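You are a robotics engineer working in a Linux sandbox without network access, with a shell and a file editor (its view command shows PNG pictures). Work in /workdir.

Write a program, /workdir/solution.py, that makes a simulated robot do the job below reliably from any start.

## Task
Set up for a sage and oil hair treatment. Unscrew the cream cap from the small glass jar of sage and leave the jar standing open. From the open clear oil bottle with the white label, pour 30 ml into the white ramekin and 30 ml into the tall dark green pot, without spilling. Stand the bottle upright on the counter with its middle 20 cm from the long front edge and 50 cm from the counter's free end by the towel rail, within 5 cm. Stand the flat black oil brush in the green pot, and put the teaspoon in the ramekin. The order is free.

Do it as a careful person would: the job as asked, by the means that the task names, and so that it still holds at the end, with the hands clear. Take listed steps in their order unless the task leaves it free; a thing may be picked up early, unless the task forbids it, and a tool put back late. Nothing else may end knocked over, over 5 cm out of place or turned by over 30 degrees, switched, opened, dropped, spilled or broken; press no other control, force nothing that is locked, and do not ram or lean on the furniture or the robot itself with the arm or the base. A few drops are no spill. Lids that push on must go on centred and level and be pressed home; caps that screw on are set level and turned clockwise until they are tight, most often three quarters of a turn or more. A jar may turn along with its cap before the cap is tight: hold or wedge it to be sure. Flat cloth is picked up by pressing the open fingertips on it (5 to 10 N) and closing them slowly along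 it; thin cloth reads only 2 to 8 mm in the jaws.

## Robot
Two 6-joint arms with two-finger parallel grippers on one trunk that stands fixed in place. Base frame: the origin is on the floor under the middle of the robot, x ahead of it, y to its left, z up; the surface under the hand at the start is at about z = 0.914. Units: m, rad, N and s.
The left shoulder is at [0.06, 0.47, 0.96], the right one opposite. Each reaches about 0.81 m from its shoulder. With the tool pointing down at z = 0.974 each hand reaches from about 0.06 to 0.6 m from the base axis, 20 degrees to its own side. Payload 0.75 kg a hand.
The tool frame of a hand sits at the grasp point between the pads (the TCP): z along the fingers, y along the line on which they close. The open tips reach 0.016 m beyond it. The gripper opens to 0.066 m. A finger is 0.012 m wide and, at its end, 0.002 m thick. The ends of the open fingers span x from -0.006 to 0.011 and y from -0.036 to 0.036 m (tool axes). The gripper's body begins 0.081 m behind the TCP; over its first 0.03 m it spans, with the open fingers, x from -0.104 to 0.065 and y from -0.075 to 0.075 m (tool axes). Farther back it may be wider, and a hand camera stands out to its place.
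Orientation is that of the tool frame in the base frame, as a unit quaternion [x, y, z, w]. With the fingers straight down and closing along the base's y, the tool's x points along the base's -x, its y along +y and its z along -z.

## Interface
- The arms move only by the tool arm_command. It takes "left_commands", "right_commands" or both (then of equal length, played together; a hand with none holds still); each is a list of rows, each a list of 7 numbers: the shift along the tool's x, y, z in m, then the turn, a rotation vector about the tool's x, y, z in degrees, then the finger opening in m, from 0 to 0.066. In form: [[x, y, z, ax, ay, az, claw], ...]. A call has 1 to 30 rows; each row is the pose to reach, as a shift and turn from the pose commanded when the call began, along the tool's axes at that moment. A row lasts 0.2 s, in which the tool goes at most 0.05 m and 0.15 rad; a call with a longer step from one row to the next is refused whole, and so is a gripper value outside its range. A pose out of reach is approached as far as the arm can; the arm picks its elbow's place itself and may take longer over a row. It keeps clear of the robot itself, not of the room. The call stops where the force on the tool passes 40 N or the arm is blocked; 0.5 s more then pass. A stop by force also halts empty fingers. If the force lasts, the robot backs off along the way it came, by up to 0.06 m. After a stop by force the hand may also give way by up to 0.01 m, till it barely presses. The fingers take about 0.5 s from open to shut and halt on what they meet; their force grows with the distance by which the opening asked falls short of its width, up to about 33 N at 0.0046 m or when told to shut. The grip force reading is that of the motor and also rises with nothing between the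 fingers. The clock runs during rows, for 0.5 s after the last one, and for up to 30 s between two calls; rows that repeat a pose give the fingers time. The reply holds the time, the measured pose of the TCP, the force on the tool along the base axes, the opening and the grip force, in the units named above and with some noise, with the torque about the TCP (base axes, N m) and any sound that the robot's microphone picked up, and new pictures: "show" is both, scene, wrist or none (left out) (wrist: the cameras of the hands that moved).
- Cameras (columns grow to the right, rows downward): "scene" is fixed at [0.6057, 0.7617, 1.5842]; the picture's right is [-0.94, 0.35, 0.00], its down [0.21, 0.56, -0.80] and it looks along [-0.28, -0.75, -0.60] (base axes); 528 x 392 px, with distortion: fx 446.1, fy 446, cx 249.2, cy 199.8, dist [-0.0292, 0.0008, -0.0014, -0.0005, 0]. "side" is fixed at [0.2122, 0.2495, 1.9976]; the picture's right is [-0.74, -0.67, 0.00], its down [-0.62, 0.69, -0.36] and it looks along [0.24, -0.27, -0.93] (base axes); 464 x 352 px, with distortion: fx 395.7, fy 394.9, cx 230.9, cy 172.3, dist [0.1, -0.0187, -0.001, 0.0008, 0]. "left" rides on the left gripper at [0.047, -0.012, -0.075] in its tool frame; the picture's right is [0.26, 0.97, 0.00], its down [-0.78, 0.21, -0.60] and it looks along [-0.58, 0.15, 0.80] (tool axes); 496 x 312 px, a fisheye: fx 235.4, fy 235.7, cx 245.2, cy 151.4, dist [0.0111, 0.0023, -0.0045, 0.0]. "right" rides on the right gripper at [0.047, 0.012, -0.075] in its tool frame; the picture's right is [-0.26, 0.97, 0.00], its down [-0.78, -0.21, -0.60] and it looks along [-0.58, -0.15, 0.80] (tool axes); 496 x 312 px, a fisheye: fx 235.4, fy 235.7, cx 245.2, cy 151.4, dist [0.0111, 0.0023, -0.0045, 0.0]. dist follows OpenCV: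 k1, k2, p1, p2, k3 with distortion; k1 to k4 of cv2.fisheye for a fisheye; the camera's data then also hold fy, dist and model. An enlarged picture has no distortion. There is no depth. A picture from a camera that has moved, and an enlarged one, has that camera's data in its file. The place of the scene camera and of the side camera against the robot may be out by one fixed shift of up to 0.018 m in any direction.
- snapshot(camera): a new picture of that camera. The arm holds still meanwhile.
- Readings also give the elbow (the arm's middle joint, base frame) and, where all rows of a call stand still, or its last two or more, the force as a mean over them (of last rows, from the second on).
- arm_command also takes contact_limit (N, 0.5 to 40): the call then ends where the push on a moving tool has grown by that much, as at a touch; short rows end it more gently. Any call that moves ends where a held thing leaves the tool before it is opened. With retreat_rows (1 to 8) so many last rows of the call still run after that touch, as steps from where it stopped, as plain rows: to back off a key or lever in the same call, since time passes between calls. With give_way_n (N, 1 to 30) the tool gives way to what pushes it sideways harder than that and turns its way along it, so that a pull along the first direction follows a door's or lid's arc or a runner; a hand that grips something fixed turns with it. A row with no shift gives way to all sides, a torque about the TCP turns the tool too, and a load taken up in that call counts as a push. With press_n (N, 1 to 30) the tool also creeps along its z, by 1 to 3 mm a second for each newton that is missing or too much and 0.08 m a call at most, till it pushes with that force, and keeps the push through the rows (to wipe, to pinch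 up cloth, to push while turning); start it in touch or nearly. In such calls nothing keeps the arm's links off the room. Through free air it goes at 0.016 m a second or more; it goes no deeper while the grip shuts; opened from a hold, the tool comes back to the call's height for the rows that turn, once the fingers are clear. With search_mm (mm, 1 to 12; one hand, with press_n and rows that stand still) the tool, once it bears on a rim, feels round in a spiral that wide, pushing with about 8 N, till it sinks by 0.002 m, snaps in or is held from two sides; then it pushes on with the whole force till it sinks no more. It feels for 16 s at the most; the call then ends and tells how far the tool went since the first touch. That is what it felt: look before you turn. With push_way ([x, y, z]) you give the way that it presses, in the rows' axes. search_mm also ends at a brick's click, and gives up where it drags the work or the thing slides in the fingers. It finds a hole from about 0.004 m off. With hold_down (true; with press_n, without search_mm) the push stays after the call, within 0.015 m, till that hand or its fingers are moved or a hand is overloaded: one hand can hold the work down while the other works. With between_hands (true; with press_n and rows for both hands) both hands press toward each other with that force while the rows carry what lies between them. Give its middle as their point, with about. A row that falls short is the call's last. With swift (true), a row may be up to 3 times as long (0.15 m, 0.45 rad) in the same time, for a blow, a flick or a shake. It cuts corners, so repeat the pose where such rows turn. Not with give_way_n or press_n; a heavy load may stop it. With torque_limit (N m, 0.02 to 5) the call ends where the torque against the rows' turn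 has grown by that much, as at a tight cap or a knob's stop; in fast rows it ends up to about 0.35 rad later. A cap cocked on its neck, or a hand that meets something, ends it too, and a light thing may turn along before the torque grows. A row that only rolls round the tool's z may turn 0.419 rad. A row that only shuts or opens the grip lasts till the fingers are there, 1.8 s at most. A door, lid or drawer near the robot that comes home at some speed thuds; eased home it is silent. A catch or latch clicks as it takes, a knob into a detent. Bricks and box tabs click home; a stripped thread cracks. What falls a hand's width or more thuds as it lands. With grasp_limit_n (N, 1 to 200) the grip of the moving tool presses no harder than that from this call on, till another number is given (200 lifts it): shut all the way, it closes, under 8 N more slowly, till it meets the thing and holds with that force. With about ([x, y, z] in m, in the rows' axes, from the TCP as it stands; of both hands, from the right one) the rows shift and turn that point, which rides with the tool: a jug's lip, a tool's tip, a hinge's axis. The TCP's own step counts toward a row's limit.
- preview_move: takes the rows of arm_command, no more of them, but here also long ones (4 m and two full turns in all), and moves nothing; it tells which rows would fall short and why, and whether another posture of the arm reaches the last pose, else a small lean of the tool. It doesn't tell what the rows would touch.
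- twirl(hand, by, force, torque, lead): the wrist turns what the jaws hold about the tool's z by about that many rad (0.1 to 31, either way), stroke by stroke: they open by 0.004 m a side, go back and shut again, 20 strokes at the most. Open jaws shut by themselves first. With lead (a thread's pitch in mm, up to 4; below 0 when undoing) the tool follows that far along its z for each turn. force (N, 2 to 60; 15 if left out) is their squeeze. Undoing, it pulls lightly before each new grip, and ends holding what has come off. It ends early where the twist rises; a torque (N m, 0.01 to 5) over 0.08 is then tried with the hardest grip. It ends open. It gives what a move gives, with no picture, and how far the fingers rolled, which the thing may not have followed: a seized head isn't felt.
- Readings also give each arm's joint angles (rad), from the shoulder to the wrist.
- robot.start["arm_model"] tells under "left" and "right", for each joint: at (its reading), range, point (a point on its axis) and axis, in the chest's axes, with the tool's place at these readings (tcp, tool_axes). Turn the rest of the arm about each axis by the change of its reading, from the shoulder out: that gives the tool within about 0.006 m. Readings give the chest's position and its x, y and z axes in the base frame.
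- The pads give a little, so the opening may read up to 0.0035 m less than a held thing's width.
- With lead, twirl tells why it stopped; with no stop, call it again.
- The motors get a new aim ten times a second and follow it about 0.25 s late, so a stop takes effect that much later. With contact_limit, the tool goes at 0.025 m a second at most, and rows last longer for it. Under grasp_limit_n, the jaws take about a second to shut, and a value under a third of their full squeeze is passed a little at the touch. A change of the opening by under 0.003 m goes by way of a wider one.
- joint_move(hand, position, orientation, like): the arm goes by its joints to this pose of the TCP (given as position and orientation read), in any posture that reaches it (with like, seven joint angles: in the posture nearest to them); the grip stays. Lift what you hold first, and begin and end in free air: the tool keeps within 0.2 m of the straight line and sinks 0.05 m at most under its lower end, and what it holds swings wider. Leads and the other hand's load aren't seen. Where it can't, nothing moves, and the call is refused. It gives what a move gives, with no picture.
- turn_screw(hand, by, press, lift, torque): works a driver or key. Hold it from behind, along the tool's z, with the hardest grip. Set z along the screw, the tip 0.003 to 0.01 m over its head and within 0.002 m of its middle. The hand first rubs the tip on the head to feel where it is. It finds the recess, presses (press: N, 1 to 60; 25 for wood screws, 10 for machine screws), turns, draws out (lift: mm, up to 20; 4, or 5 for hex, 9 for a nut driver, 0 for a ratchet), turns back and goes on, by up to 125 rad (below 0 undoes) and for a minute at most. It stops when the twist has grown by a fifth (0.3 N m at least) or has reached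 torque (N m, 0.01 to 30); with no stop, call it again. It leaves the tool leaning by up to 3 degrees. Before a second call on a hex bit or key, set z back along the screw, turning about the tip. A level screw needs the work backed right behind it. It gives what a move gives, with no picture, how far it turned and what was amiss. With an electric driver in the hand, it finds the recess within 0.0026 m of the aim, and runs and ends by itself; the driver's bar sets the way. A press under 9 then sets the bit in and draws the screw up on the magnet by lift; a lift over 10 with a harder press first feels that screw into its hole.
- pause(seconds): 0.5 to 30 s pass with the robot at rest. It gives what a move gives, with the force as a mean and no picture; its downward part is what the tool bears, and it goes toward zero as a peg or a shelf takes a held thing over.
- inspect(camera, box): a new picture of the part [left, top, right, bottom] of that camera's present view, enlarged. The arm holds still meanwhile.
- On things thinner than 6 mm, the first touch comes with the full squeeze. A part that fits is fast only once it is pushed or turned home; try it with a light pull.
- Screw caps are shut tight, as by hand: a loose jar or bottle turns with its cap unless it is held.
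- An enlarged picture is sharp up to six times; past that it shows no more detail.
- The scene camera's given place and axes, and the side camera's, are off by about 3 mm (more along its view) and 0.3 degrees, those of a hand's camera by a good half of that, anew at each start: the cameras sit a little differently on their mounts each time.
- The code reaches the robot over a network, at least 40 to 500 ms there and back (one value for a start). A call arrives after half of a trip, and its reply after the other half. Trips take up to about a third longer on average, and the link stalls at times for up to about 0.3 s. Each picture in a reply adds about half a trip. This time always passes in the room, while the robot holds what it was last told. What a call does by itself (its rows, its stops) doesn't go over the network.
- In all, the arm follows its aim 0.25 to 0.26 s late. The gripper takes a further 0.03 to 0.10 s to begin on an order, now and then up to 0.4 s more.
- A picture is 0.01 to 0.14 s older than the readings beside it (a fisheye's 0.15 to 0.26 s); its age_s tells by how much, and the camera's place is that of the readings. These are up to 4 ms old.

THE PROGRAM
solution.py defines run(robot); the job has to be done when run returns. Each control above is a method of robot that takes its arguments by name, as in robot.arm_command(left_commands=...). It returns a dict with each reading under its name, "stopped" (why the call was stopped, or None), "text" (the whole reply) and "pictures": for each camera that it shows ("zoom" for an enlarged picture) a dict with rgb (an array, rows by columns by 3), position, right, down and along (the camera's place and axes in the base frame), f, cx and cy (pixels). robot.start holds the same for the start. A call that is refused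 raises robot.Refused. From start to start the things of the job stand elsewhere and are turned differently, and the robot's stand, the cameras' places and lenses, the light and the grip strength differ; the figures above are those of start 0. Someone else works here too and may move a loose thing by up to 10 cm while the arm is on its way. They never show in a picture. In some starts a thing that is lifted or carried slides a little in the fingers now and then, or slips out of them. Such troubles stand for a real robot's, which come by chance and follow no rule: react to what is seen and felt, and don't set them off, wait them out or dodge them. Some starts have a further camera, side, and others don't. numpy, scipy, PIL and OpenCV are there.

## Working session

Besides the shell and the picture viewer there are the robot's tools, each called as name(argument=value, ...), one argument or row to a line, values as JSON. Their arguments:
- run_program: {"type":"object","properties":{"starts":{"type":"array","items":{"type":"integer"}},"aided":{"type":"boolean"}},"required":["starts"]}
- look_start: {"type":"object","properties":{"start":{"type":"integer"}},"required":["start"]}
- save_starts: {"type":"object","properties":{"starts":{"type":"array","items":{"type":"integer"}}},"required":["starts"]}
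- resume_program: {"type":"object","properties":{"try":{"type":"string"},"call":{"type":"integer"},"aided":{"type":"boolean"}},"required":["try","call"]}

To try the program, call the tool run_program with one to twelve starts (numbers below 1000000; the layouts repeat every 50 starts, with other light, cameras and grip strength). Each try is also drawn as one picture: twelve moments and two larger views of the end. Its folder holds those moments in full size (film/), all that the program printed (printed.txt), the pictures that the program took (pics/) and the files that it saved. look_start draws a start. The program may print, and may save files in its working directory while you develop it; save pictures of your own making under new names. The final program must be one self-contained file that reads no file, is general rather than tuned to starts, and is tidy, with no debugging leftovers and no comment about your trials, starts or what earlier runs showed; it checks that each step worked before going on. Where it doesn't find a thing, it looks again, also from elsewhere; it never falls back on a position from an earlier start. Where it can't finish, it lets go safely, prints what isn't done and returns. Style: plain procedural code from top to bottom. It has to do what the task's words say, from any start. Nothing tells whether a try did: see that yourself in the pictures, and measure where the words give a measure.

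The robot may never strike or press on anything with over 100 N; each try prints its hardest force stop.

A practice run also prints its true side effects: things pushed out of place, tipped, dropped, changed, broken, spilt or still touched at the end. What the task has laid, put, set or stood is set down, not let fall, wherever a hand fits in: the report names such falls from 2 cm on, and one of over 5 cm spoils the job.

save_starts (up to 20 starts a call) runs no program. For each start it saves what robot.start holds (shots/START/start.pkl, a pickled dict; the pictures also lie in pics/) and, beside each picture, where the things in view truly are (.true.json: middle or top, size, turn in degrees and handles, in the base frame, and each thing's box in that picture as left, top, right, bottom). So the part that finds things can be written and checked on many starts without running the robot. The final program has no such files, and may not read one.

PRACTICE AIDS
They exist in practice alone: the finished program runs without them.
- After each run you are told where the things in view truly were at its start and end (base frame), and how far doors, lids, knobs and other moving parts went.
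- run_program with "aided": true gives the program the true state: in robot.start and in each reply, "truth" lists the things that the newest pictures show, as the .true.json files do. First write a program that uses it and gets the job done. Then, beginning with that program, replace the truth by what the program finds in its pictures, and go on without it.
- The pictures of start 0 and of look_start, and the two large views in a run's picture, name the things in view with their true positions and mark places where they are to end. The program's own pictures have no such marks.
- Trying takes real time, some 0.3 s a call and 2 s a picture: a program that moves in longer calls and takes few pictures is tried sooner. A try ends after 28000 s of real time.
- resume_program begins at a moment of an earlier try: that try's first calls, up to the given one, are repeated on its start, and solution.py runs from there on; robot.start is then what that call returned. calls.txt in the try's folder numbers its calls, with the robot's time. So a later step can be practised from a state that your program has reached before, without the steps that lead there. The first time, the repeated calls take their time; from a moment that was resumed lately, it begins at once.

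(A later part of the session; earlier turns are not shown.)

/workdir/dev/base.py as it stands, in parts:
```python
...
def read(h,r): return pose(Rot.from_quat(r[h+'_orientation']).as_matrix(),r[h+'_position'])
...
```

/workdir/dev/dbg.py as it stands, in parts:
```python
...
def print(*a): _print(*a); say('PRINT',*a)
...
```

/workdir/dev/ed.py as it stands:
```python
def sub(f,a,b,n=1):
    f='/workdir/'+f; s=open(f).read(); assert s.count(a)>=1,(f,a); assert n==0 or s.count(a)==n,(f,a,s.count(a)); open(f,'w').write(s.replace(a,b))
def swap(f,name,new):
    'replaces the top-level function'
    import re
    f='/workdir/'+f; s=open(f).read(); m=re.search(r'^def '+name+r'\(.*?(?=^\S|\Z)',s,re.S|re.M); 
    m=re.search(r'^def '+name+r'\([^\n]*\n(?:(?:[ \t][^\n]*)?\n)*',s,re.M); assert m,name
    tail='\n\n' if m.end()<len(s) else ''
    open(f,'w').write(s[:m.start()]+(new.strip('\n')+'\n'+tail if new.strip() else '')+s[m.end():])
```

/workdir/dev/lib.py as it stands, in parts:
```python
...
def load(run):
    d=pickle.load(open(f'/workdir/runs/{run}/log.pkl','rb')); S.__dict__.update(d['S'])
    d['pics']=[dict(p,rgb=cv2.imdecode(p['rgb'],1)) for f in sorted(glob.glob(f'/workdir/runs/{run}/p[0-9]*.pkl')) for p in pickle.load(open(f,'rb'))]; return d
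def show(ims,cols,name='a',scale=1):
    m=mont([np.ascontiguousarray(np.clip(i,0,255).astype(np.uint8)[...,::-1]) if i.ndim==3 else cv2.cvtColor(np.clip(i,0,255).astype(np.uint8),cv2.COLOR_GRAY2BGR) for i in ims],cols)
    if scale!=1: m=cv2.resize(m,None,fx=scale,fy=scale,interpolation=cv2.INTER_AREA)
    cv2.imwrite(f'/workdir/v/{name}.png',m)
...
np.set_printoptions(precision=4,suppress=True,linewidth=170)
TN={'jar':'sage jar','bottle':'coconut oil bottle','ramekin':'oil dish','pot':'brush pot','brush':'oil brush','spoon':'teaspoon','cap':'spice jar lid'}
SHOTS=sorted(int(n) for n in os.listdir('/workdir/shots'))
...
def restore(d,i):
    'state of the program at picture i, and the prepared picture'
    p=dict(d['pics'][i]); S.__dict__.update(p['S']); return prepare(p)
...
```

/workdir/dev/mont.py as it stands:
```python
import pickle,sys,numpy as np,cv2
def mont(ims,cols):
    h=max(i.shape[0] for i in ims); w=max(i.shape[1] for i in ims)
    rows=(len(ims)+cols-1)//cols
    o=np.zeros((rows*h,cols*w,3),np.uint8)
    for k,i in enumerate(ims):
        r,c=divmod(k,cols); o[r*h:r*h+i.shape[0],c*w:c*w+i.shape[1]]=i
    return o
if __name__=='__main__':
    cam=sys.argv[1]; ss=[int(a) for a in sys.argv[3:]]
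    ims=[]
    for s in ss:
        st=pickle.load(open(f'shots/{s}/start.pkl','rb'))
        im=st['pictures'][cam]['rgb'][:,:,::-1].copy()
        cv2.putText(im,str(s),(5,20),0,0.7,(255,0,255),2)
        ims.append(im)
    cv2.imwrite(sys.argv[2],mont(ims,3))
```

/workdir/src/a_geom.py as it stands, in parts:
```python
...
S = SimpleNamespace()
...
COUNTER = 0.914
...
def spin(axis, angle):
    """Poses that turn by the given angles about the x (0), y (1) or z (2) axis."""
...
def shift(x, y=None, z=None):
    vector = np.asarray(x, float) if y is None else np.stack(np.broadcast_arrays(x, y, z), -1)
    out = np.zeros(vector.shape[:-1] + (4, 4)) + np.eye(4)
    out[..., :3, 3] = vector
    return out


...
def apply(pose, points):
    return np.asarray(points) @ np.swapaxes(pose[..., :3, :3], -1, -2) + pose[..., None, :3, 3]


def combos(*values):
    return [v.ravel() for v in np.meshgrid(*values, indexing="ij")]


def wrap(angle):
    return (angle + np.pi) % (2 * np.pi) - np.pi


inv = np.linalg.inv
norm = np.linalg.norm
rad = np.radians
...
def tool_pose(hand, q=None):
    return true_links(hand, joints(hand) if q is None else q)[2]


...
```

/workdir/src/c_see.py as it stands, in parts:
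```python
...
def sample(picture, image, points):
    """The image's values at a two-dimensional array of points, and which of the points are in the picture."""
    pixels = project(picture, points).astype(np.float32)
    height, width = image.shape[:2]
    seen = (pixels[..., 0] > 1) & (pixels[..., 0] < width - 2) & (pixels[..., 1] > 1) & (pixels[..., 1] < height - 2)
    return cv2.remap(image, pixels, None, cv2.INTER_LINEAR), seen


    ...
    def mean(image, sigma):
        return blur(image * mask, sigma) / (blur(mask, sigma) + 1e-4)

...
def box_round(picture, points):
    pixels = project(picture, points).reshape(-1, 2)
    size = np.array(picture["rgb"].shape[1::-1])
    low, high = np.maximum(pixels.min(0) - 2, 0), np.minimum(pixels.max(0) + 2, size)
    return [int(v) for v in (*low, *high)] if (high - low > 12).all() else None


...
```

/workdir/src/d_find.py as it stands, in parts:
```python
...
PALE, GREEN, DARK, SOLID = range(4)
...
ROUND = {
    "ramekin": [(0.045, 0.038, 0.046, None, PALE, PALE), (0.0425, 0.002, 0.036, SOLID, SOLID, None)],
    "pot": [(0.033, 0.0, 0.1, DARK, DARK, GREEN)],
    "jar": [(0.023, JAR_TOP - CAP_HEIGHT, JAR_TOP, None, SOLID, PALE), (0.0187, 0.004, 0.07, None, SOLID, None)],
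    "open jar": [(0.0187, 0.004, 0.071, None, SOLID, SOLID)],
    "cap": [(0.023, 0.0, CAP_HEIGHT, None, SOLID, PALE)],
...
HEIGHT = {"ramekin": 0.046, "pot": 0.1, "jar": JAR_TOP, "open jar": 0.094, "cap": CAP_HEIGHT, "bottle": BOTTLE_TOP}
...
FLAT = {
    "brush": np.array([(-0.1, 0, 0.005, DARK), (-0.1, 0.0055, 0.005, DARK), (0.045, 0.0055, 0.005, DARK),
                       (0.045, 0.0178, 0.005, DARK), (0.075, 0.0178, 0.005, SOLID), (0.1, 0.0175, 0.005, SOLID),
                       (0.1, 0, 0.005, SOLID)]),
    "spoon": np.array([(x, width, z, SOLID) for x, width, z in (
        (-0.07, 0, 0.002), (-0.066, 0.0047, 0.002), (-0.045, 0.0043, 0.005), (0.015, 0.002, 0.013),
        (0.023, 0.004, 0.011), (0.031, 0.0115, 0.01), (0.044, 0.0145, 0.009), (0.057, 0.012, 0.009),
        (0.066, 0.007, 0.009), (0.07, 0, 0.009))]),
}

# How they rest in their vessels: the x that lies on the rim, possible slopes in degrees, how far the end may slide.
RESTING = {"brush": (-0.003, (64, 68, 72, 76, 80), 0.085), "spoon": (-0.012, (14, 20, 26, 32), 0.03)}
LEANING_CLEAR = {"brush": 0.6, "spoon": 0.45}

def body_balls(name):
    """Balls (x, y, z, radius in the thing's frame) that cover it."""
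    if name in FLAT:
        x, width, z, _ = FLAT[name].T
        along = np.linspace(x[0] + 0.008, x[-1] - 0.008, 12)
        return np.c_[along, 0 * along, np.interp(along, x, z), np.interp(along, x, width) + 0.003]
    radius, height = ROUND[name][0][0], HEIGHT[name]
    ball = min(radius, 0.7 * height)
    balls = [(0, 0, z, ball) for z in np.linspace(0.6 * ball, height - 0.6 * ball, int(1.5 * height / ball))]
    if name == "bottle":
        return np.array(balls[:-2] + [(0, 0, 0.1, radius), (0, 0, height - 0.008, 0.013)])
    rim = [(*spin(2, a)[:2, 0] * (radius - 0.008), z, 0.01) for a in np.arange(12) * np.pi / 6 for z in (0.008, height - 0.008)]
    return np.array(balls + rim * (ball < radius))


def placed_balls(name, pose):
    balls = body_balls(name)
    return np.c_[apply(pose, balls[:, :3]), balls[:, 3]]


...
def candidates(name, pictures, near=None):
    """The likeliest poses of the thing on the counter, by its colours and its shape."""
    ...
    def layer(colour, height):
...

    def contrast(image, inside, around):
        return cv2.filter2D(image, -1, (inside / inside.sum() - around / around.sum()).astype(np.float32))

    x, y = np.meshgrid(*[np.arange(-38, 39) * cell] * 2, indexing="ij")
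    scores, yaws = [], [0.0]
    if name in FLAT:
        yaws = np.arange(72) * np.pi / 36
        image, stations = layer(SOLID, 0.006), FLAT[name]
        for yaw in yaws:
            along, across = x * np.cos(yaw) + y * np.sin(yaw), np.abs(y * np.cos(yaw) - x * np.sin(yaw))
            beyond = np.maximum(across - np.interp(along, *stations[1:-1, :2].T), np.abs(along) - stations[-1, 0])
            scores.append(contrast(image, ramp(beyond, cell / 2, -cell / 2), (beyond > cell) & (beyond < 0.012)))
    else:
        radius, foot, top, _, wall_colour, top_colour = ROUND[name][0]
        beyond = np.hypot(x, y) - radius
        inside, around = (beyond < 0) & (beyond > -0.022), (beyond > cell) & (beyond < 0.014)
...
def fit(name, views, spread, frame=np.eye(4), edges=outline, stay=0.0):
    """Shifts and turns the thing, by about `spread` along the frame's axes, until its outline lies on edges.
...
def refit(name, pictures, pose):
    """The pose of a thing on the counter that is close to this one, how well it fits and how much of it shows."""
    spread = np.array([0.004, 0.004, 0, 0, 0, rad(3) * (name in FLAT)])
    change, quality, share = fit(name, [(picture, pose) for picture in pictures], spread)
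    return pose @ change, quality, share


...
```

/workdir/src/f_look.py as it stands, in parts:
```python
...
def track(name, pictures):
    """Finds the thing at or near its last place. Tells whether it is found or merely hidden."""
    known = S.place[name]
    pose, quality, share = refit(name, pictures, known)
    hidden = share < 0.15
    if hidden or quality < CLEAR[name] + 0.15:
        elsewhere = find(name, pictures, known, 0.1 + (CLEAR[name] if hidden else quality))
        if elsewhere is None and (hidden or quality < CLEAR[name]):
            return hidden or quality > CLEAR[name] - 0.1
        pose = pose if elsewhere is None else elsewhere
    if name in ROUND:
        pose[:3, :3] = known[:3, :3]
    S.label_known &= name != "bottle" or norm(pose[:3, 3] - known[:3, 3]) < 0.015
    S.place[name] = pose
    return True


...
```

```bash
cd /workdir; python3 dev/judge.py 024; for r in runs/024*; do echo -n "${r#runs/} "; grep POURED $r/trace.txt | awk '{printf "%s:%s>%s(%s) ", substr($5,1,1),$7,$9,$15} END {print ""}'; done; awk '/===== put the jar back/,/===== stand the brush/' runs/024_start398/trace.txt | grep -v "reg " | head -40 | cut -c1-220
```

```text
024_start375 bottle 5 tilt 0 | brush 23 z1.013 | spoon 31 z0.955 | cap z0.922 | jar 1 | F 36 | {'ramekin': 30.0, 'pot': 30.2} True
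024_start376 bottle 2 tilt 0 | brush 23 z1.013 | spoon 33 z0.956 | cap z0.922 | jar 2 | F 34 | {'ramekin': 29.9, 'pot': 28.8} True
024_start377 bottle 4 tilt 0 | brush 23 z1.013 | spoon 37 z0.958 | cap z0.922 | jar 1 | F 36 | {'ramekin': 29.4, 'pot': 29.6} True
024_start378 bottle 9 tilt 0 | brush 24 z1.013 | spoon 37 z0.957 | cap z0.922 | jar 1 | F 36 | {'ramekin': 29.3, 'pot': 29.7} False
      [95 p37 t163] PRINT While trying to pour 30 ml into the pot: the right hand has no room or reach.
024_start383 bottle 11 tilt 0 | brush 23 z1.013 | spoon 35 z0.957 | cap z0.922 | jar 4 | F 33 | {'ramekin': 31.4, 'pot': 28.8} False
024_start389 bottle 4 tilt 0 | brush 23 z1.013 | spoon 31 z0.956 | cap z0.922 | jar 4 | F 38 | {'ramekin': 28.6, 'pot': 28.7} True
024_start393 bottle 6 tilt 0 | brush 23 z1.013 | spoon 35 z0.957 | cap z0.922 | jar 1 | F 31 | {'ramekin': 29.1, 'pot': 29.9} True
024_start398 bottle 16 tilt 0 | brush 24 z1.013 | spoon 31 z0.956 | cap z0.922 | jar 123 | F 37 | {'ramekin': 29.2, 'pot': 29.5} True
      [471 p140 t678] REPLY arm_command stopped in row 11 (right hand): the held thing left the tool; the commanded pose is now the measured one
      [471 p140 t678] PRINT While trying to put the jar back: the open jar slipped out of the fingers.
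      [476 p144 t682] SEARCH open jar true[1, -22, 26] yaw2 tilt0/90
      [482 p150 t682] look_over MOVED cap d[-28.4, 86.2, 0.0] r[0.0, 0.0, -0.0] true[0, 0, 0] yaw-66 tilt0/0
      [487 p153 t691] PRINT While trying to put the jar back: the open jar is no longer where it was.
      [492 p157 t696] SEARCH open jar true[1, -22, 26] yaw2 tilt0/90
      [501 p164 t704] PRINT While trying to put the jar back: the open jar is no longer where it was.
      [506 p168 t709] SEARCH open jar true[1, -22, 26] yaw2 tilt0/90
      [515 p175 t718] PRINT While trying to put the jar back: the open jar is no longer where it was.
      [520 p179 t722] SEARCH open jar true[1, -22, 26] yaw2 tilt0/90
      [529 p186 t731] PRINT While trying to put the jar back: the open jar is no longer where it was.
      [590 p210 t800] SEARCH open jar true[1, -22, 26] yaw2 tilt0/90
      [599 p217 t811] PRINT While trying to put the jar back: the open jar is no longer where it was.
      [604 p221 t816] SEARCH open jar true[1, -22, 26] yaw2 tilt0/90
      [613 p228 t824] PRINT While trying to put the jar back: the open jar is no longer where it was.
      [616 p230 t829] PRINT Not done: put the jar back.
024_start375 r:18.6>15.4(-0.24) r:9.4>7.6(-0.44) r:4.8>3.6(-0.62) r:2.7>3.5(-0.52) p:18.6>20.4(-0.42) p:6.3>6.4(-0.40) p:2.5>3.4(-0.28) 
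024_start376 r:18.6>19.1(0.04) r:7.1>7.5(0.08) r:2.6>3.2(0.16) p:18.6>12.2(-0.38) p:11.3>8.1(-0.72) p:6.4>6.1(-0.76) p:2.7>2.3(-0.82) 
024_start377 r:18.6>18.3(-0.02) r:7.6>8.9(0.10) r:2.3>2.2(0.08) p:18.6>17.7(0.02) p:8.0>8.1(0.04) p:3.1>0.1(-0.48) p:3.1>3.7(-0.40) 
024_start378 r:18.6>17.5(-0.08) r:8.1>7.5(-0.14) r:3.6>4.3(-0.06) p:18.6>16.1(-0.24) p:8.9>9.4(-0.20) p:3.3>4.3(-0.08) 
024_start383 r:18.6>16.5(-0.16) r:8.7>8.1(-0.22) r:3.8>6.7(0.10) p:18.6>15.9(-0.08) p:9.1>7.9(-0.22) p:4.3>4.7(-0.18) p:1.5>0.0(-0.44) p:1.5>0.3(-0.64) 
024_start389 r:18.6>18.7(0.00) r:7.4>9.2(0.18) r:1.8>0.7(-0.02) p:18.6>16.6(-0.16) p:8.7>8.9(-0.14) p:3.3>3.2(-0.16) 
024_start393 r:18.6>18.9(0.00) r:7.3>6.4(-0.08) r:3.4>3.8(-0.02) p:18.6>18.4(-0.02) p:7.5>7.5(-0.02) p:3.0>3.9(0.10) 
024_start398 r:18.6>19.7(0.08) r:6.8>7.1(0.12) r:2.5>2.3(0.10) p:18.6>20.2(0.20) p:6.5>5.5(0.10) p:3.1>3.8(0.18) 
[446 p127 t649] ===== put the jar back
[448 p129 t649]    fit open jar [128, 129] 0.718 1 d[0.3, 3.0, 0.0] r[0.0, 0.0, 0.0]
[448 p129 t649] check_place open jar d[0.3, 3.0, 0.0] r[0.0, 0.0, 0.0] true[-1, 0, 0] yaw52 tilt0/0
[454 p134 t656]    fit open jar [133, 134, 132] 0.592 1 d[0.1, 0.0, 0.0] r[0.0, 0.0, 0.0]
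[454 p134 t656]    fit open jar [133, 134, 132] 0.583 1 d[-3.4, -3.3, 0.0] r[0.0, 0.0, 0.0]
[454 p134 t656] check_place open jar d[0.1, 0.0, 0.0] r[0.0, 0.0, 0.0] true[-1, 0, 0] yaw52 tilt0/0
[454 p134 t656] look_at open jar right d[0.1, 0.0, 0.0] r[0.0, 0.0, 0.0] true[-1, 0, 0] yaw52 tilt0/0
[454 p134 t656] reach right [[50, 4, 90, -3, 62, 8], [50, 10, 88, -3, 57, 8]]
[461 p137 t663]    fit open jar [136, 137, 135] 0.529 1 d[0.1, -0.7, 0.0] r[0.0, 0.0, 0.0]
[461 p137 t663]    fit open jar [136, 137, 135] 0.536 1 d[-3.4, -3.2, 0.0] r[0.0, 0.0, 0.0]
[461 p137 t663] check_place open jar d[0.1, -0.7, 0.0] r[0.0, 0.0, 0.0] true[0, 0, 0] yaw52 tilt0/0
[461 p137 t663] look_at open jar right d[0.1, -0.7, 0.0] r[0.0, 0.0, 0.0] true[0, 0, 0] yaw52 tilt0/0
[464 p137 t669]  glide right True [-0.2 -0.5  1.2]
[465 p137 t671] fingers right 0 0.0398 z 0.0779 F [2.7 4.  9.6]
[468 p138 t674] in_hand right open jar d[0.0, -0.0, 0.0] r[-0.0, 0.0, -0.0] gap 0.0398 true[0, 0, -1] yaw52 tilt1/0
[471 p140 t678] REPLY arm_command stopped in row 11 (right hand): the held thing left the tool; the commanded pose is now the measured one
[471 p140 t678] PRINT While trying to put the jar back: the open jar slipped out of the fingers.
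[476 p144 t682]    fit open jar [141, 142, 143] 0.429 1 d[2.3, -5.2, 0.0] r[0.0, 0.0, 0.0]
[476 p144 t682]    fit open jar [141, 142, 143] 0.494 1 d[-2.4, -0.9, 0.0] r[0.0, 0.0, 0.0]
[476 p144 t682]    fit open jar [141, 142, 143] 0.543 0.907 d[4.2, 14.3, 0.0] r[0.0, 0.0, 0.0]
[476 p144 t682] SEARCH open jar true[1, -22, 26] yaw2 tilt0/90
[478 p146 t682]    fit open jar [145, 146] 0.46 1 d[-0.0, -0.1, 0.0] r[0.0, 0.0, 0.0]
[478 p146 t682]    fit open jar [145, 146] 0.355 1 d[2.4, -4.5, 0.0] r[0.0, 0.0, 0.0]
[478 p146 t682]    fit open jar [145, 146] 0.441 1 d[-3.4, -4.6, 0.0] r[0.0, 0.0, 0.0]
[478 p146 t682]    fit open jar [145, 146] 0.493 0.907 d[4.4, 13.8, 0.0] r[0.0, 0.0, 0.0]
[478 p146 t682] check_place open jar d[0.0, 0.0, 0.0] r[0.0, 0.0, 0.0] true[1, -22, 26] yaw2 tilt0/90
[482 p150 t682]    fit cap [149, 150] 0.966 1 d[0.5, 0.2, 0.0] r[0.0, 0.0, 0.0]
[482 p150 t682] look_over MOVED cap d[-28.4, 86.2, 0.0] r[0.0, 0.0, -0.0] true[0, 0, 0] yaw-66 tilt0/0
[487 p153 t691]    fit open jar [152, 153, 151] 0.324 1 d[-0.2, -2.2, 0.0] r[0.0, 0.0, 0.0]
[487 p153 t691]    fit open jar [152, 153, 151] 0.16 1 d[-4.0, 3.6, 0.0] r[0.0, 0.0, 0.0]
[487 p153 t691]    fit open jar [152, 153, 151] 0.261 1 d[-3.4, 1.7, 0.0] r[0.0, 0.0, 0.0]
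[487 p153 t691]    fit open jar [152, 153, 151] 0.263 1 d[-1.0, -5.6, 0.0] r[0.0, 0.0, 0.0]
[487 p153 t691] PRINT While trying to put the jar back: the open jar is no longer where it was.
[492 p157 t696]    fit open jar [154, 155, 156] 0.545 1 d[1.0, 4.6, 0.0] r[0.0, 0.0, 0.0]
[492 p157 t696]    fit open jar [154, 155, 156] 0.426 1 d[-3.4, -6.2, 0.0] r[0.0, 0.0, 0.0]
[492 p157 t696] SEARCH open jar true[1, -22, 26] yaw2 tilt0/90
[494 p159 t696]    fit open jar [158, 159] 0.484 1 d[0.0, 0.9, 0.0] r[0.0, 0.0, 0.0]
[494 p159 t696]    fit open jar [158, 159] 0.483 1 d[1.0, 5.5, 0.0] r[0.0, 0.0, 0.0]
[494 p159 t696]    fit open jar [158, 159] 0.36 1 d[-3.4, -2.1, 0.0] r[0.0, 0.0, 0.0]
[494 p159 t696] check_place open jar d[0.0, 0.0, 0.0] r[0.0, 0.0, 0.0] true[1, -22, 26] yaw2 tilt0/90
```

View /workdir/runs/024_start398/film.png

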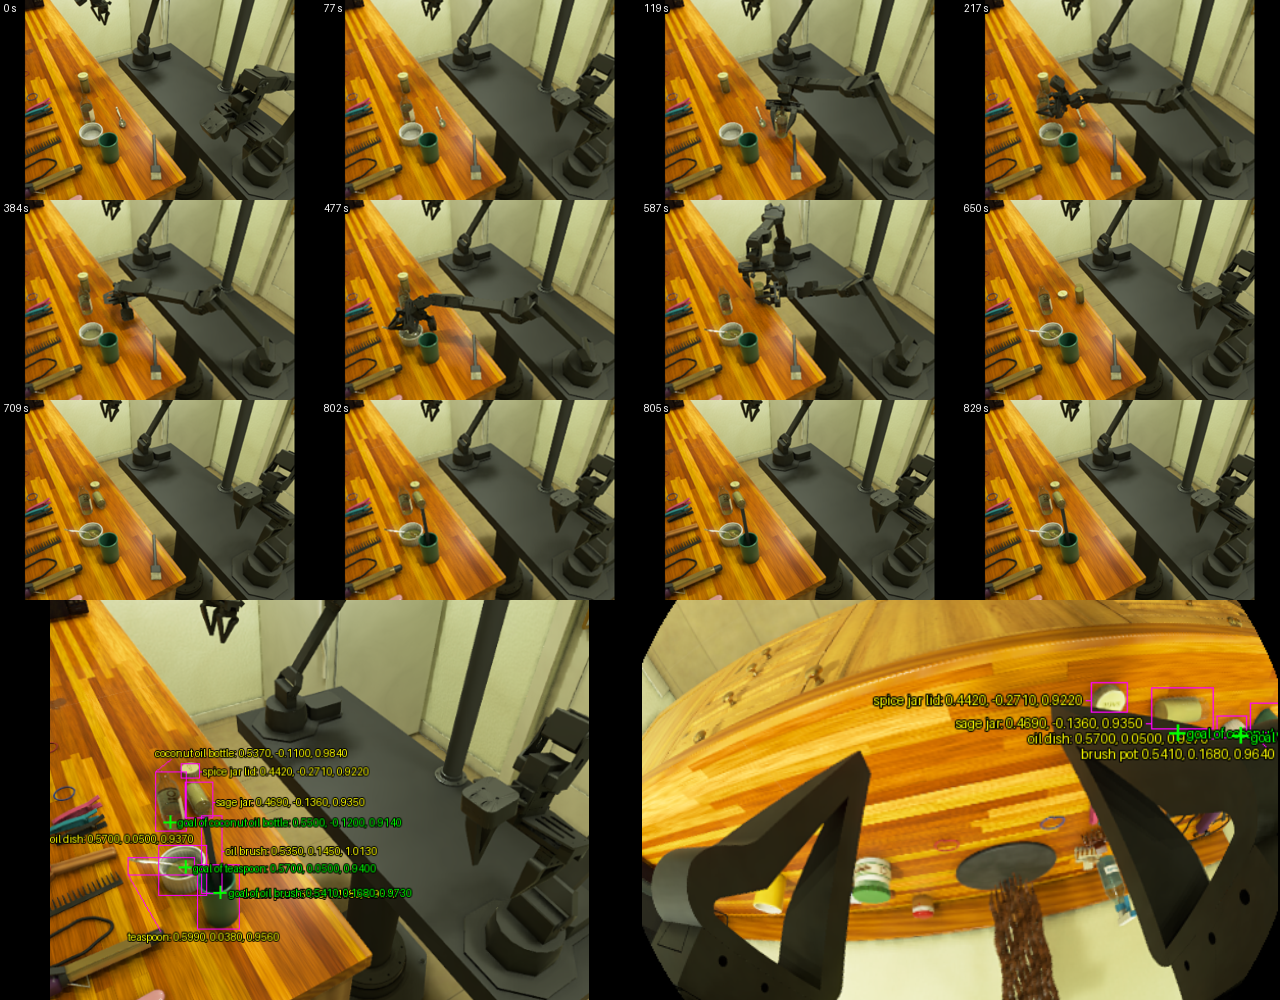

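```bash
cd /workdir; cat dev/slips.py | head -20; cat > /tmp/s1.py <<'EOF'
exec(open('/workdir/dev/lib.py').read())
d=load('024_start398'); L=d['log']; T={}
for n,l in enumerate(L[:478]):
    T.update({t['name']:t for t in l['r'].get('truth') or []})
    if n>=464 and 'left_position' in l['r']:
        S.reply=l['r']; rows=l['args'].get('right_commands')
        print(n,l['control'],rows and len(rows),'t%.1f'%l['r']['clock'],tool_pose('right')[:3,3],l['r']['right_finger_gap'],'jar',T['sage jar']['centre'],T['sage jar'].get('tilt'),'cap',T['spice jar lid']['centre'])
        if rows and len(rows)>8: 
            S.reply=L[n-1]['r'] if 'left_position' in L[n-1]['r'] else L[n-2]['r']; print((apply(tool_pose('right'),np.array(rows)[:,:3])*1e3).round().astype(int).tolist())
EOF
python3 /tmp/s1.py; grep -l "left the tool" runs/0*/trace.txt | while read f; do echo $f $(grep -A1 "left the tool" $f | grep -o "row [0-9]*\|the [a-z ]* slipped"); done; grep -H "slipped\|slid down" runs/0*/trace.txt | cut -c1-150
```

```text
exec(open('/workdir/dev/lib.py').read())
for run in sorted(os.listdir('runs')):
    if run[:3]<'011' or not os.path.exists(f'runs/{run}/log.pkl'): continue
    d=pickle.load(open(f'runs/{run}/log.pkl','rb')); S.__dict__.update(d['S']); prev={}; out=[]
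    for n,l in enumerate(d['log']):
        r=l['r']
        if 'left_position' not in r: continue
        S.reply=r; T={t['name']:t for t in r.get('truth') or []}
        for h in HANDS:
            gap=r[h+'_finger_gap']; shut=r[h+'_finger_force']>3 or (h in prev and prev[h][0]); rows=l['args'].get(h+'_commands')
            if rows and rows[-1][6]>0: prev.pop(h,None); continue
            tool=read_pose(h)
            if h not in prev:
                if rows and rows[-1][6]==0 and T:
                    k=min((k for k in('bottle','brush','spoon','jar','cap') if TN[k] in T),key=lambda k:norm(np.array(T[TN[k]]['centre'])-tool[:3,3]),default=None)
                    if k: prev[h]=(k,apply(inv(tool),[T[TN[k]]['centre']])[0],gap,tool[2,3],r['clock'],tool[2,3],r['clock'])
                continue
            k,c,g,z,t,z0,t0=prev[h]
            c2=apply(inv(tool),[T[TN[k]]['centre']])[0] if TN[k] in T else c
            if norm(c2-c)>.011 or gap<.6*g or (r['stopped'] and 'left the tool' in r['stopped']):
464 arm_command 2 t671.0 [ 0.3828 -0.1001  0.9926] 0.0398 jar [0.382, -0.1, 0.961] 0 cap [0.437, -0.181, 0.922]
465 arm_command 7 t673.0 [ 0.3831 -0.1     1.0164] 0.0398 jar [0.383, -0.1, 0.984] 1 cap [0.437, -0.181, 0.922]
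466 arm_command 1 t673.9 [ 0.382  -0.1     1.0222] 0.0398 jar [0.382, -0.1, 0.99] 0 cap [0.437, -0.181, 0.922]
470 arm_command 12 t678.0 [ 0.4835 -0.2108  1.0537] 0.0002 jar [0.469, -0.136, 0.935] 90 cap [0.442, -0.271, 0.922]
runs/010_start2/trace.txt row 10 the brush slipped
runs/012_start7/trace.txt row 6 the spoon slipped
runs/015_start39/trace.txt row 3 the spoon slipped
runs/019_start282/trace.txt row 10 the bottle slipped
runs/019_start287/trace.txt row 14 the open jar slipped
runs/023_start369/trace.txt row 11 the spoon slipped row 11 the spoon slipped
runs/024_start398/trace.txt row 11 the open jar slipped
runs/009_start0/trace.txt:[293 p85 t488] PRINT The right hand cannot be drawn back: the cap slipped out of the fingers.
runs/009_start0/trace.txt:[339 p99 t594] PRINT While trying to unscrew the jar's cap: the cap slipped out of the fingers.
runs/009_start0/trace.txt:[390 p113 t721] PRINT While trying to unscrew the jar's cap: the cap slipped out of the fingers.
runs/009_start3/trace.txt:[270 p65 t472] PRINT While trying to unscrew the jar's cap: the cap slipped out of the fingers.
runs/009_start3/trace.txt:[320 p73 t588] PRINT The right hand cannot be drawn back: the cap slipped out of the fingers.
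runs/010_start2/trace.txt:[276 p71 t458] PRINT While trying to stand the brush in the pot: the brush slipped out of the fingers.
runs/012_start7/trace.txt:[236 p69 t515] PRINT While trying to put the teaspoon in the ramekin: the spoon slipped out of the fingers.
runs/015_start39/trace.txt:[230 p81 t370] PRINT While trying to put the teaspoon in the ramekin: the spoon slipped out of the fingers.
runs/019_start282/trace.txt:[197 p72 t352] PRINT The right hand cannot be drawn back: the bottle slipped out of the fingers.
runs/019_start282/trace.txt:[411 p198 t711] PRINT While trying to put the teaspoon in the ramekin: the spoon slipped out of the fingers.
runs/019_start287/trace.txt:[314 p118 t479] PRINT While trying to put the jar back: the open jar slipped out of the fingers.
runs/020_start282/trace.txt:[0 p-1 t162] PRINT the bottle slid down to its neck
runs/021_start296/trace.txt:[289 p101 t458] PRINT While trying to put the teaspoon in the ramekin: the spoon slipped out of the fingers.
runs/023_start369/trace.txt:[184 p75 t325] PRINT While trying to put the teaspoon in the ramekin: the spoon slipped out of the fingers.
runs/023_start369/trace.txt:[215 p86 t376] PRINT While trying to put the teaspoon in the ramekin: the spoon slipped out of the fingers.
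runs/024_start398/trace.txt:[471 p140 t678] PRINT While trying to put the jar back: the open jar slipped out of the fingers.Traceback (most recent call last):
  File "/tmp/s1.py", line 9, in <module>
    S.reply=L[n-1]['r'] if 'left_position' in L[n-1]['r'] else L[n-2]['r']; print((apply(tool_pose('right'),np.array(rows)[:,:3])*1e3).round().astype(int).tolist())
                                                                                         ~~~~~~~~~^^^^^^^^^
  File "/workdir/src/a_geom.py", line 130, in tool_pose
    return true_links(hand, joints(hand) if q is None else q)[2]
                            ~~~~~~^^^^^^
  File "/workdir/src/a_geom.py", line 114, in joints
    return np.array(S.reply[hand + "_joint angles"])[[0, 1, 3, 4, 5, 6]] * JOINT_SIGN[hand]
                    ~~~~~~~^^^^^^^^^^^^^^^^^^^^^^^^
KeyError: 'right_joint angles'
```

```bash
cd /workdir; awk '/===== pour 30 ml into the pot/,/===== stand the bottle/' runs/024_start378/trace.txt | grep -v "reg \|   fit" | head -24 | cut -c1-200; grep -n "check_place ramekin\|MOVED" runs/024_start378/trace.txt | cut -c1-150; cat dev/resume.py; cat dev/pics.py
```

```text
[94 p36 t163] ===== pour 30 ml into the pot
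[95 p37 t163] PRINT While trying to pour 30 ml into the pot: the right hand has no room or reach.
[97 p38 t167] in_hand right bottle d[-0.0, 0.0, 0.0] r[0.0, -0.0, -0.0] gap 0.0406 true[1, -8, 6] yaw4 tilt3/3
[101 p40 t170] in_hand right bottle d[0.0, 0.0, -0.0] r[-0.0, -0.0, 0.0] gap 0.0406 true[-1, -7, 7] yaw4 tilt0/1
[102 p41 t170] reach right [[43, 33, 82, -84, -42, 70], [43, 35, 84, -80, -42, 64]]
[117 p41 t184] fingers right 0.066 0.0657 z 0.0398 F [ 0.9 -0.4  6. ]
[124 p44 t201] look_at bottle left d[4.6, 4.4, 0.0] r[0.0, 0.0, -3.5] true[3, -11, 0] yaw1 tilt0/0
[124 p44 t201] reach left [[-40, 7, 123, 67, -30, -48], [-45, 16, 109, 69, -25, -54]]
[127 p45 t205] look_at bottle left d[0.2, -0.2, 0.0] r[0.0, 0.0, 0.1] true[2, -11, 0] yaw1 tilt0/0
[129 p45 t210]  glide left True [0.5 0.7 0.4]
[130 p45 t212] fingers left 0 0.0429 z 0.0482 F [-6.4  6.6  3.8]
[133 p46 t214] in_hand left bottle d[-0.3, -1.1, 6.4] r[-0.3, 0.1, -1.1] gap 0.0429 true[2, -11, 7] yaw0 tilt1/0
[136 p48 t222] in_hand left bottle d[-1.3, -0.3, -0.3] r[0.0, -0.2, 0.1] gap 0.0432 true[5, -7, 5] yaw0 tilt1/0
[137 p49 t222] reach left [[-84, 53, 44, 73, 78, -93], [-84, 55, 46, 74, 76, -97]]
[150 p49 t235] fingers left 0.066 0.066 z 0.0421 F [-1.6 12.4  3.2]
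[155 p51 t243] look_at bottle left d[-1.3, -2.5, 0.0] r[0.0, 0.0, -1.4] true[0, -8, 0] yaw-1 tilt0/0
[155 p51 t243] reach left [[-75, 18, 107, 130, 20, -135], [-72, 27, 90, 113, 15, -116]]
[160 p52 t248] look_at bottle left d[2.6, -1.7, 0.0] r[0.0, 0.0, -4.0] true[1, -11, 0] yaw-5 tilt0/0
[165 p52 t254]  glide left True [ 1.6  0.3 -0.8]
[166 p52 t256] fingers left 0 0.0432 z 0.0472 F [-3.8  7.3  3.1]
[169 p53 t259] in_hand left bottle d[-0.7, -0.7, 5.4] r[-0.1, -0.3, 1.0] gap 0.0432 true[1, -10, 5] yaw-4 tilt0/1
[173 p55 t266] in_hand left bottle d[-1.3, 1.2, -0.8] r[-0.3, 0.5, -0.6] gap 0.0432 true[6, -5, 6] yaw-5 tilt1/2
[174 p56 t266] check_place pot d[-5.0, 2.3, 0.0] r[0.0, 0.0, 0.0] true[5, -8, 0] yaw1 tilt0/0
[174 p56 t266] reach left [[-60, 15, 93, 73, 85, -108], [-54, 21, 99, 91, 83, -25]]
68:[56 p26 t102] check_place ramekin d[-0.0, 1.9, 0.0] r[0.0, 0.0, 0.0] true[7, -8, 0] yaw9 tilt0/0
87:[62 p29 t110] check_place ramekin d[-0.7, -0.1, 0.0] r[0.0, 0.0, 0.0] true[6, -8, 0] yaw9 tilt0/0
103:[74 p32 t129] check_place ramekin d[0.3, -0.2, 0.0] r[0.0, 0.0, 0.0] true[6, -8, 0] yaw9 tilt0/0
121:[86 p35 t147] check_place ramekin d[0.4, -0.1, 0.0] r[0.0, 0.0, 0.0] true[7, -8, 0] yaw9 tilt0/0
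322:[284 p86 t432] check_place ramekin d[1.8, -3.3, 0.0] r[0.0, 0.0, 0.0] true[6, -8, 0] yaw6 tilt0/0
RESUME=('019_start282',34,36); SKIP=('into the pot','teaspoon','unscrew','jar back','brush')
def survey():
    import glob
    run,i,ck=RESUME; d=pickle.load(open(f'/workdir/runs/{run}/log.pkl','rb'))
    p=pickle.load(open(f'/workdir/runs/{run}/p{i//25:02d}.pkl','rb'))[i%25]
    vars(S).update({k:v for k,v in p['S'].items() if k!='reply'}); TRUTH.update(p['truth'])
    S.fixed={c:prepare(dict(q)) for c,q in d['S']['fixed'].items()}
    S.map={c:(*v,map_grid(c)) for c,v in d['map'].items()}; S.sightings=d['ckpt'][ck]['sightings']
    if S.reply.get('stopped'): restart_command('right')
    try: check_grip('right')
    except GiveUp as e: print(e); recover()
def NO_SIDE(robot): return False
# pics.py run cols i...
exec(open('/workdir/dev/lib.py').read())
d=load(sys.argv[1]); ims=[]
for i in map(int,sys.argv[3:]):
    p=restore(d,i); im=p['rgb'].copy()
    nxt=d['pics'][min(i+1,len(d['pics'])-1)]['S']['held']
    for h,(n,g) in S.held.items():
        for gg,col in((g,(255,0,255)),(nxt[h][1],(0,255,255))) if h in nxt else ((g,(255,0,255)),):
            pose=tool_pose(h)@gg; eye=apply(inv(pose),[p['pose'][:3,3]])[0]
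            draw(im,p,apply(pose,(label_edges if n=='bottle' else outline)(n,eye)[0]),col)
    ims.append(cv2.resize(im,(496,int(496*im.shape[0]/im.shape[1]))))
show(ims,int(sys.argv[2]))
```

```bash
cd /workdir; cat > /tmp/s2.py <<'EOF'
exec(open('/workdir/dev/lib.py').read())
d=load('024_start398'); ims=[]
print([(p['i'],p['camera'],p['why'][:2]) for p in d['pics'][139:158]]); print(d['pics'][150]['truth']['sage jar'])
for i in (132,133,134,151,152,153):
    p=d['pics'][i]; t=np.array(p['truth']['sage jar']['centre']); b=box_round(p,t+np.array(combos([-.06,.06],[-.06,.06],[-.03,.04])).T)
    im=p['rgb'][b[1]:b[3],b[0]:b[2]]; k=420/max(im.shape[:2]); im=cv2.resize(im,None,fx=k,fy=k,interpolation=cv2.INTER_CUBIC); o=np.zeros((420,420,3),np.uint8); o[:im.shape[0],:im.shape[1]]=im; ims.append(o)
show(ims,3)
EOF
python3 /tmp/s2.py
```

```text
[(139, 'scene', ['look_over', 'g']), (140, 'side', ['look_over', 'g']), (141, 'scene', ['search', 'g']), (142, 'side', ['search', 'g']), (143, 'scene', ['<genexpr>', 'close_ups']), (144, 'side', ['<genexpr>', 'close_ups']), (145, 'scene', ['<genexpr>', 'close_ups']), (146, 'side', ['<genexpr>', 'close_ups']), (147, 'scene', ['look_over', 'g']), (148, 'side', ['look_over', 'g']), (149, 'scene', ['<genexpr>', 'close_ups']), (150, 'side', ['<genexpr>', 'close_ups']), (151, 'right', ['look_at', 'g']), (152, 'scene', ['<genexpr>', 'close_ups']), (153, 'side', ['<genexpr>', 'close_ups']), (154, 'scene', ['search', 'g']), (155, 'side', ['search', 'g']), (156, 'scene', ['<genexpr>', 'close_ups']), (157, 'side', ['<genexpr>', 'close_ups'])]
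{'name': 'sage jar', 'centre': [0.469, -0.136, 0.935], 'size': [0.041, 0.041, 0.094], 'yaw': -2.0, 'tilt': 90, 'foot_top_z': [0.912, 0.957]}
```

View /workdir/v/a.png

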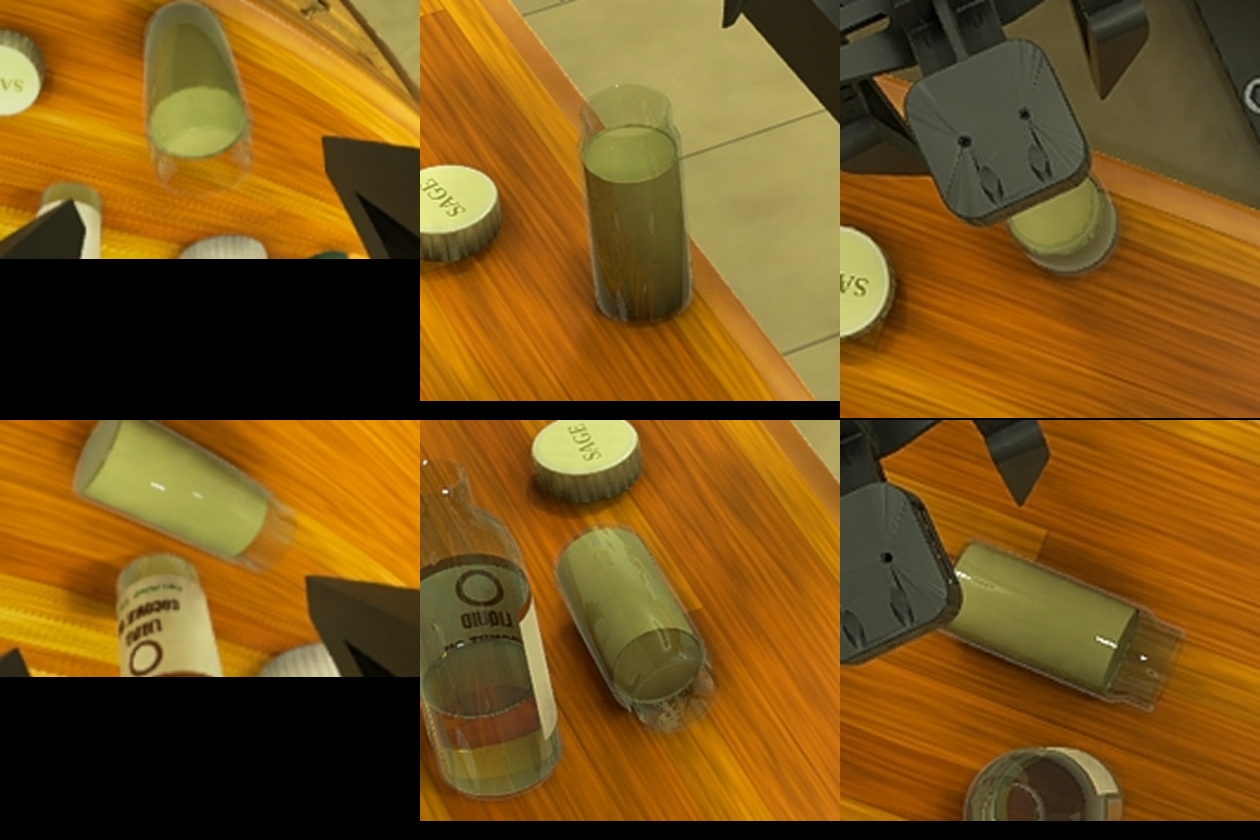

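```bash
cd /workdir; ls runs/024_start398 | head -20; cat > /tmp/s3.py <<'EOF'
exec(open('/workdir/dev/lib.py').read())
for run in sorted(glob.glob('/workdir/runs/0[12]*')):
    if run[14:17]<'013' or not os.path.exists(run+'/log.pkl'): continue
    d=pickle.load(open(run+'/log.pkl','rb')); T={t['name']:t for t in d['start'].get('truth',[])}; T0=dict(T)
    for l in d['log']: T.update({t['name']:t for t in l['r'].get('truth') or []})
    if 'sage jar' not in T0: continue
    for k in ('sage jar','oil dish','brush pot'):
        a=np.degrees(wrap(rad(T[k]['yaw']-T0[k]['yaw'])))
        if abs(a)>22: print(run[14:],k,round(a),round(norm(np.subtract(T[k]['centre'],T0[k]['centre']))*1e3))
EOF
python3 /tmp/s3.py
```

```text
calls.txt
film
film.png
log.pkl
p00.pkl
p01.pkl
p02.pkl
p03.pkl
p04.pkl
p05.pkl
p06.pkl
p07.pkl
p08.pkl
p09.pkl
pics
printed.txt
solution.py
trace.txt
024_start398 sage jar 50 123
```

```bash
cd /workdir; cat > /tmp/e3.py <<'EOF'
exec(open('/workdir/dev/ed.py').read())
sub('src/d_find.py','''        (0.066, 0.007, 0.009), (0.07, 0, 0.009))]),
}
''','''        (0.066, 0.007, 0.009), (0.07, 0, 0.009))]),
    "fallen jar": np.array([(x, width, 0.02, SOLID) for x, width in ((-0.036, 0), (-0.036, 0.02), (0.036, 0.02), (0.036, 0))]),
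}
ON_ITS_SIDE = shift(0, 0, 0.0205) @ spin(1, np.pi / 2) @ shift(0, 0, -0.04)
''')
sub('src/d_find.py','image, stations = layer(SOLID, 0.006), FLAT[name]','stations = FLAT[name]\n        image = layer(SOLID, stations[:, 2].mean())')
sub('src/d_find.py','''def body_balls(name):''','''def stands(name, pose):
    return name in ROUND and pose[2, 2] > 0.5


def body_balls(name):''')
sub('src/d_find.py','''    if name in ROUND:
        return [(*pose[:2, 3], ROUND[name][0][0], HEIGHT[name])]
    return [(x, y, radius, z - COUNTER + min(radius, 0.006)) for x, y, z, radius in placed_balls(name, pose)]
''','''    if stands(name, pose):
        return [(*pose[:2, 3], ROUND[name][0][0], HEIGHT[name])]
    return [(x, y, radius, z - COUNTER + (min(radius, 0.006) if name in FLAT else radius))
            for x, y, z, radius in placed_balls(name, pose)]
''')
sub('src/d_find.py','''    spread = np.array([0.004, 0.004, 0, 0, 0, rad(3) * (name in FLAT)])
    change, quality, share = fit(name, [(picture, pose) for picture in pictures], spread)
''','''    spread = np.array([0.004, 0.004, 0, 0, 0, 0 if stands(name, pose) else rad(3)])
    frame = np.eye(4) if name in FLAT or stands(name, pose) else inv(ON_ITS_SIDE)
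    change, quality, share = fit(name, [(picture, pose) for picture in pictures], spread, frame)
''')
sub('src/f_look.py','''    if name in ROUND:
        pose[:3, :3] = known[:3, :3]''','''    if stands(name, pose) and stands(name, known):
        pose[:3, :3] = known[:3, :3]''')
EOF
python3 /tmp/e3.py; cat > /tmp/s4.py <<'EOF'
exec(open('/workdir/dev/lib.py').read())
d=load('024_start398'); ims=[]
for group in ((141,142,143,144),(151,152,153),(151,152),(143,),(144,)):
    P=[restore(d,i) for i in group]; S.place.pop('open jar',None); near=S.lost['open jar']
    print(group)
    for pose,score in candidates('open jar',P,near): print('  up',score,refit('open jar',P,pose)[1:])
    for pose,score in candidates('fallen jar',P,near):
        for yaw in (0,np.pi):
            f,q,sh=refit('open jar',P,pose@spin(2,yaw)@ON_ITS_SIDE); print('  lie %.2f q %.2f'%(score,q),sh,apply(f,[(0,0,.047)])[0],f[:3,2].round(2))
            if q>.6 and len(group)==3:
                for p in P:
                    pts=np.stack(np.broadcast_arrays(0,np.array([-.01,0,.01])[:,None],np.arange(-.024,.11,.004)[None]),-1)
                    v=sample(p,p['even'],apply(f,pts.reshape(-1,3)).reshape(3,-1,3))[0].mean(0)
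                    print('    ',p['camera'],(v[:,2]/v[:,0]*100).round().astype(int)[np.r_[0:7,23:34]],(v[:,0]*100).round().astype(int)[np.r_[0:7,23:34]])
EOF
python3 /tmp/s4.py
```

```text
(141, 142, 143, 144)
  up 0.5212581 (np.float64(0.429434294566383), np.float64(1.0))
  up 0.50798213 (np.float64(0.49442844669606284), np.float64(1.0))
  up 0.48210627 (np.float64(0.5427633677566573), np.float64(0.9069767441860465))
  lie 0.78 q 0.65 1.0 [ 0.4716 -0.1277  0.9345] [0.05 1.   0.  ]
  lie 0.78 q 0.75 1.0 [ 0.4699 -0.1567  0.9345] [-0.06 -1.    0.  ]
  lie 0.69 q 0.39 1.0 [ 0.4419 -0.2688  0.9345] [0.13 0.99 0.  ]
  lie 0.69 q 0.39 1.0 [ 0.4434 -0.2628  0.9345] [-0.12 -0.99  0.  ]
  lie 0.61 q 0.67 1.0 [ 0.4713 -0.1378  0.9345] [0.06 1.   0.  ]
  lie 0.61 q 0.76 1.0 [ 0.47   -0.1573  0.9345] [-0.05 -1.    0.  ]
(151, 152, 153)
  up 0.34805858 (np.float64(0.16005609612465935), np.float64(1.0))
  up 0.3126505 (np.float64(0.2613852781172711), np.float64(1.0))
  up 0.27870956 (np.float64(0.2634183495391586), np.float64(1.0))
  lie 0.74 q 0.57 1.0 [ 0.4715 -0.1337  0.9345] [0.05 1.   0.  ]
  lie 0.74 q 0.56 1.0 [ 0.4708 -0.1507  0.9345] [-0.03 -1.    0.  ]
  lie 0.70 q 0.51 1.0 [ 0.471  -0.1385  0.9345] [0.04 1.   0.  ]
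  lie 0.70 q 0.59 1.0 [ 0.4698 -0.1596  0.9345] [-0.07 -1.    0.  ]
  lie 0.54 q 0.51 1.0 [ 0.4713 -0.1152  0.9345] [-0.  1.  0.]
  lie 0.54 q 0.39 1.0 [ 0.4684 -0.1172  0.9345] [-0.1  -0.99  0.  ]
(151, 152)
  up 0.4488847 (np.float64(0.180987542391898), np.float64(1.0))
  up 0.39903575 (np.float64(0.19757176005175617), np.float64(1.0))
  up 0.32932246 (np.float64(0.2604963085193118), np.float64(1.0))
  lie 0.72 q 0.57 1.0 [ 0.4669 -0.1335  0.9345] [0.01 1.   0.  ]
  lie 0.72 q 0.55 1.0 [ 0.4704 -0.1542  0.9345] [-0.05 -1.    0.  ]
  lie 0.70 q 0.47 1.0 [ 0.4707 -0.1481  0.9345] [0.07 1.   0.  ]
  lie 0.70 q 0.57 1.0 [ 0.4697 -0.1601  0.9345] [-0.08 -1.    0.  ]
  lie 0.58 q 0.46 1.0 [ 0.4688 -0.1155  0.9345] [0.1 1.  0. ]
  lie 0.58 q 0.39 1.0 [ 0.4683 -0.1176  0.9345] [-0.1  -0.99  0.  ]
(143,)
  up 0.6169412 (np.float64(0.30943143367767334), np.float64(0.9069767441860465))
  up 0.48010328 (np.float64(0.2451097220182419), np.float64(1.0))
  up 0.466214 (np.float64(0.41211253404617315), np.float64(1.0))
  lie 0.81 q 0.29 1.0 [ 0.4508 -0.248   0.9345] [0.28 0.96 0.  ]
  lie 0.81 q 0.27 1.0 [ 0.442  -0.259   0.9345] [-0.21 -0.98  0.  ]
  lie 0.76 q 0.53 1.0 [ 0.472  -0.1154  0.9345] [0.03 1.   0.  ]
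  lie 0.76 q 0.48 1.0 [ 0.4719 -0.1281  0.9345] [-0.02 -1.    0.  ]
  lie 0.56 q 0.57 1.0 [ 0.4719 -0.1278  0.9345] [0.06 1.   0.  ]
  lie 0.56 q 0.65 1.0 [ 0.4698 -0.1558  0.9345] [-0.09 -1.    0.  ]
(144,)
  up 0.7990142 (np.float64(0.7517176270484924), np.float64(1.0))
  up 0.6120951 (np.float64(0.49345141649246216), np.float64(1.0))
  up 0.60665697 (np.float64(0.7809889316558837), np.float64(0.7083333333333334))
  lie 0.80 q 0.58 1.0 [ 0.4713 -0.1373  0.9345] [-0. -1.  0.]
  lie 0.80 q 0.77 1.0 [ 0.471  -0.1373  0.9345] [0.04 1.   0.  ]
  lie 0.69 q 0.82 1.0 [ 0.4702 -0.1581  0.9345] [-0.04 -1.    0.  ]
  lie 0.69 q 0.78 1.0 [ 0.471  -0.1376  0.9345] [0.04 1.   0.  ]
  lie 0.60 q 0.22 1.0 [ 0.4434 -0.2534  0.9345] [-0.1   0.99  0.  ]
  lie 0.60 q 0.45 1.0 [ 0.4424 -0.2624  0.9345] [ 0.04 -1.    0.  ]
```

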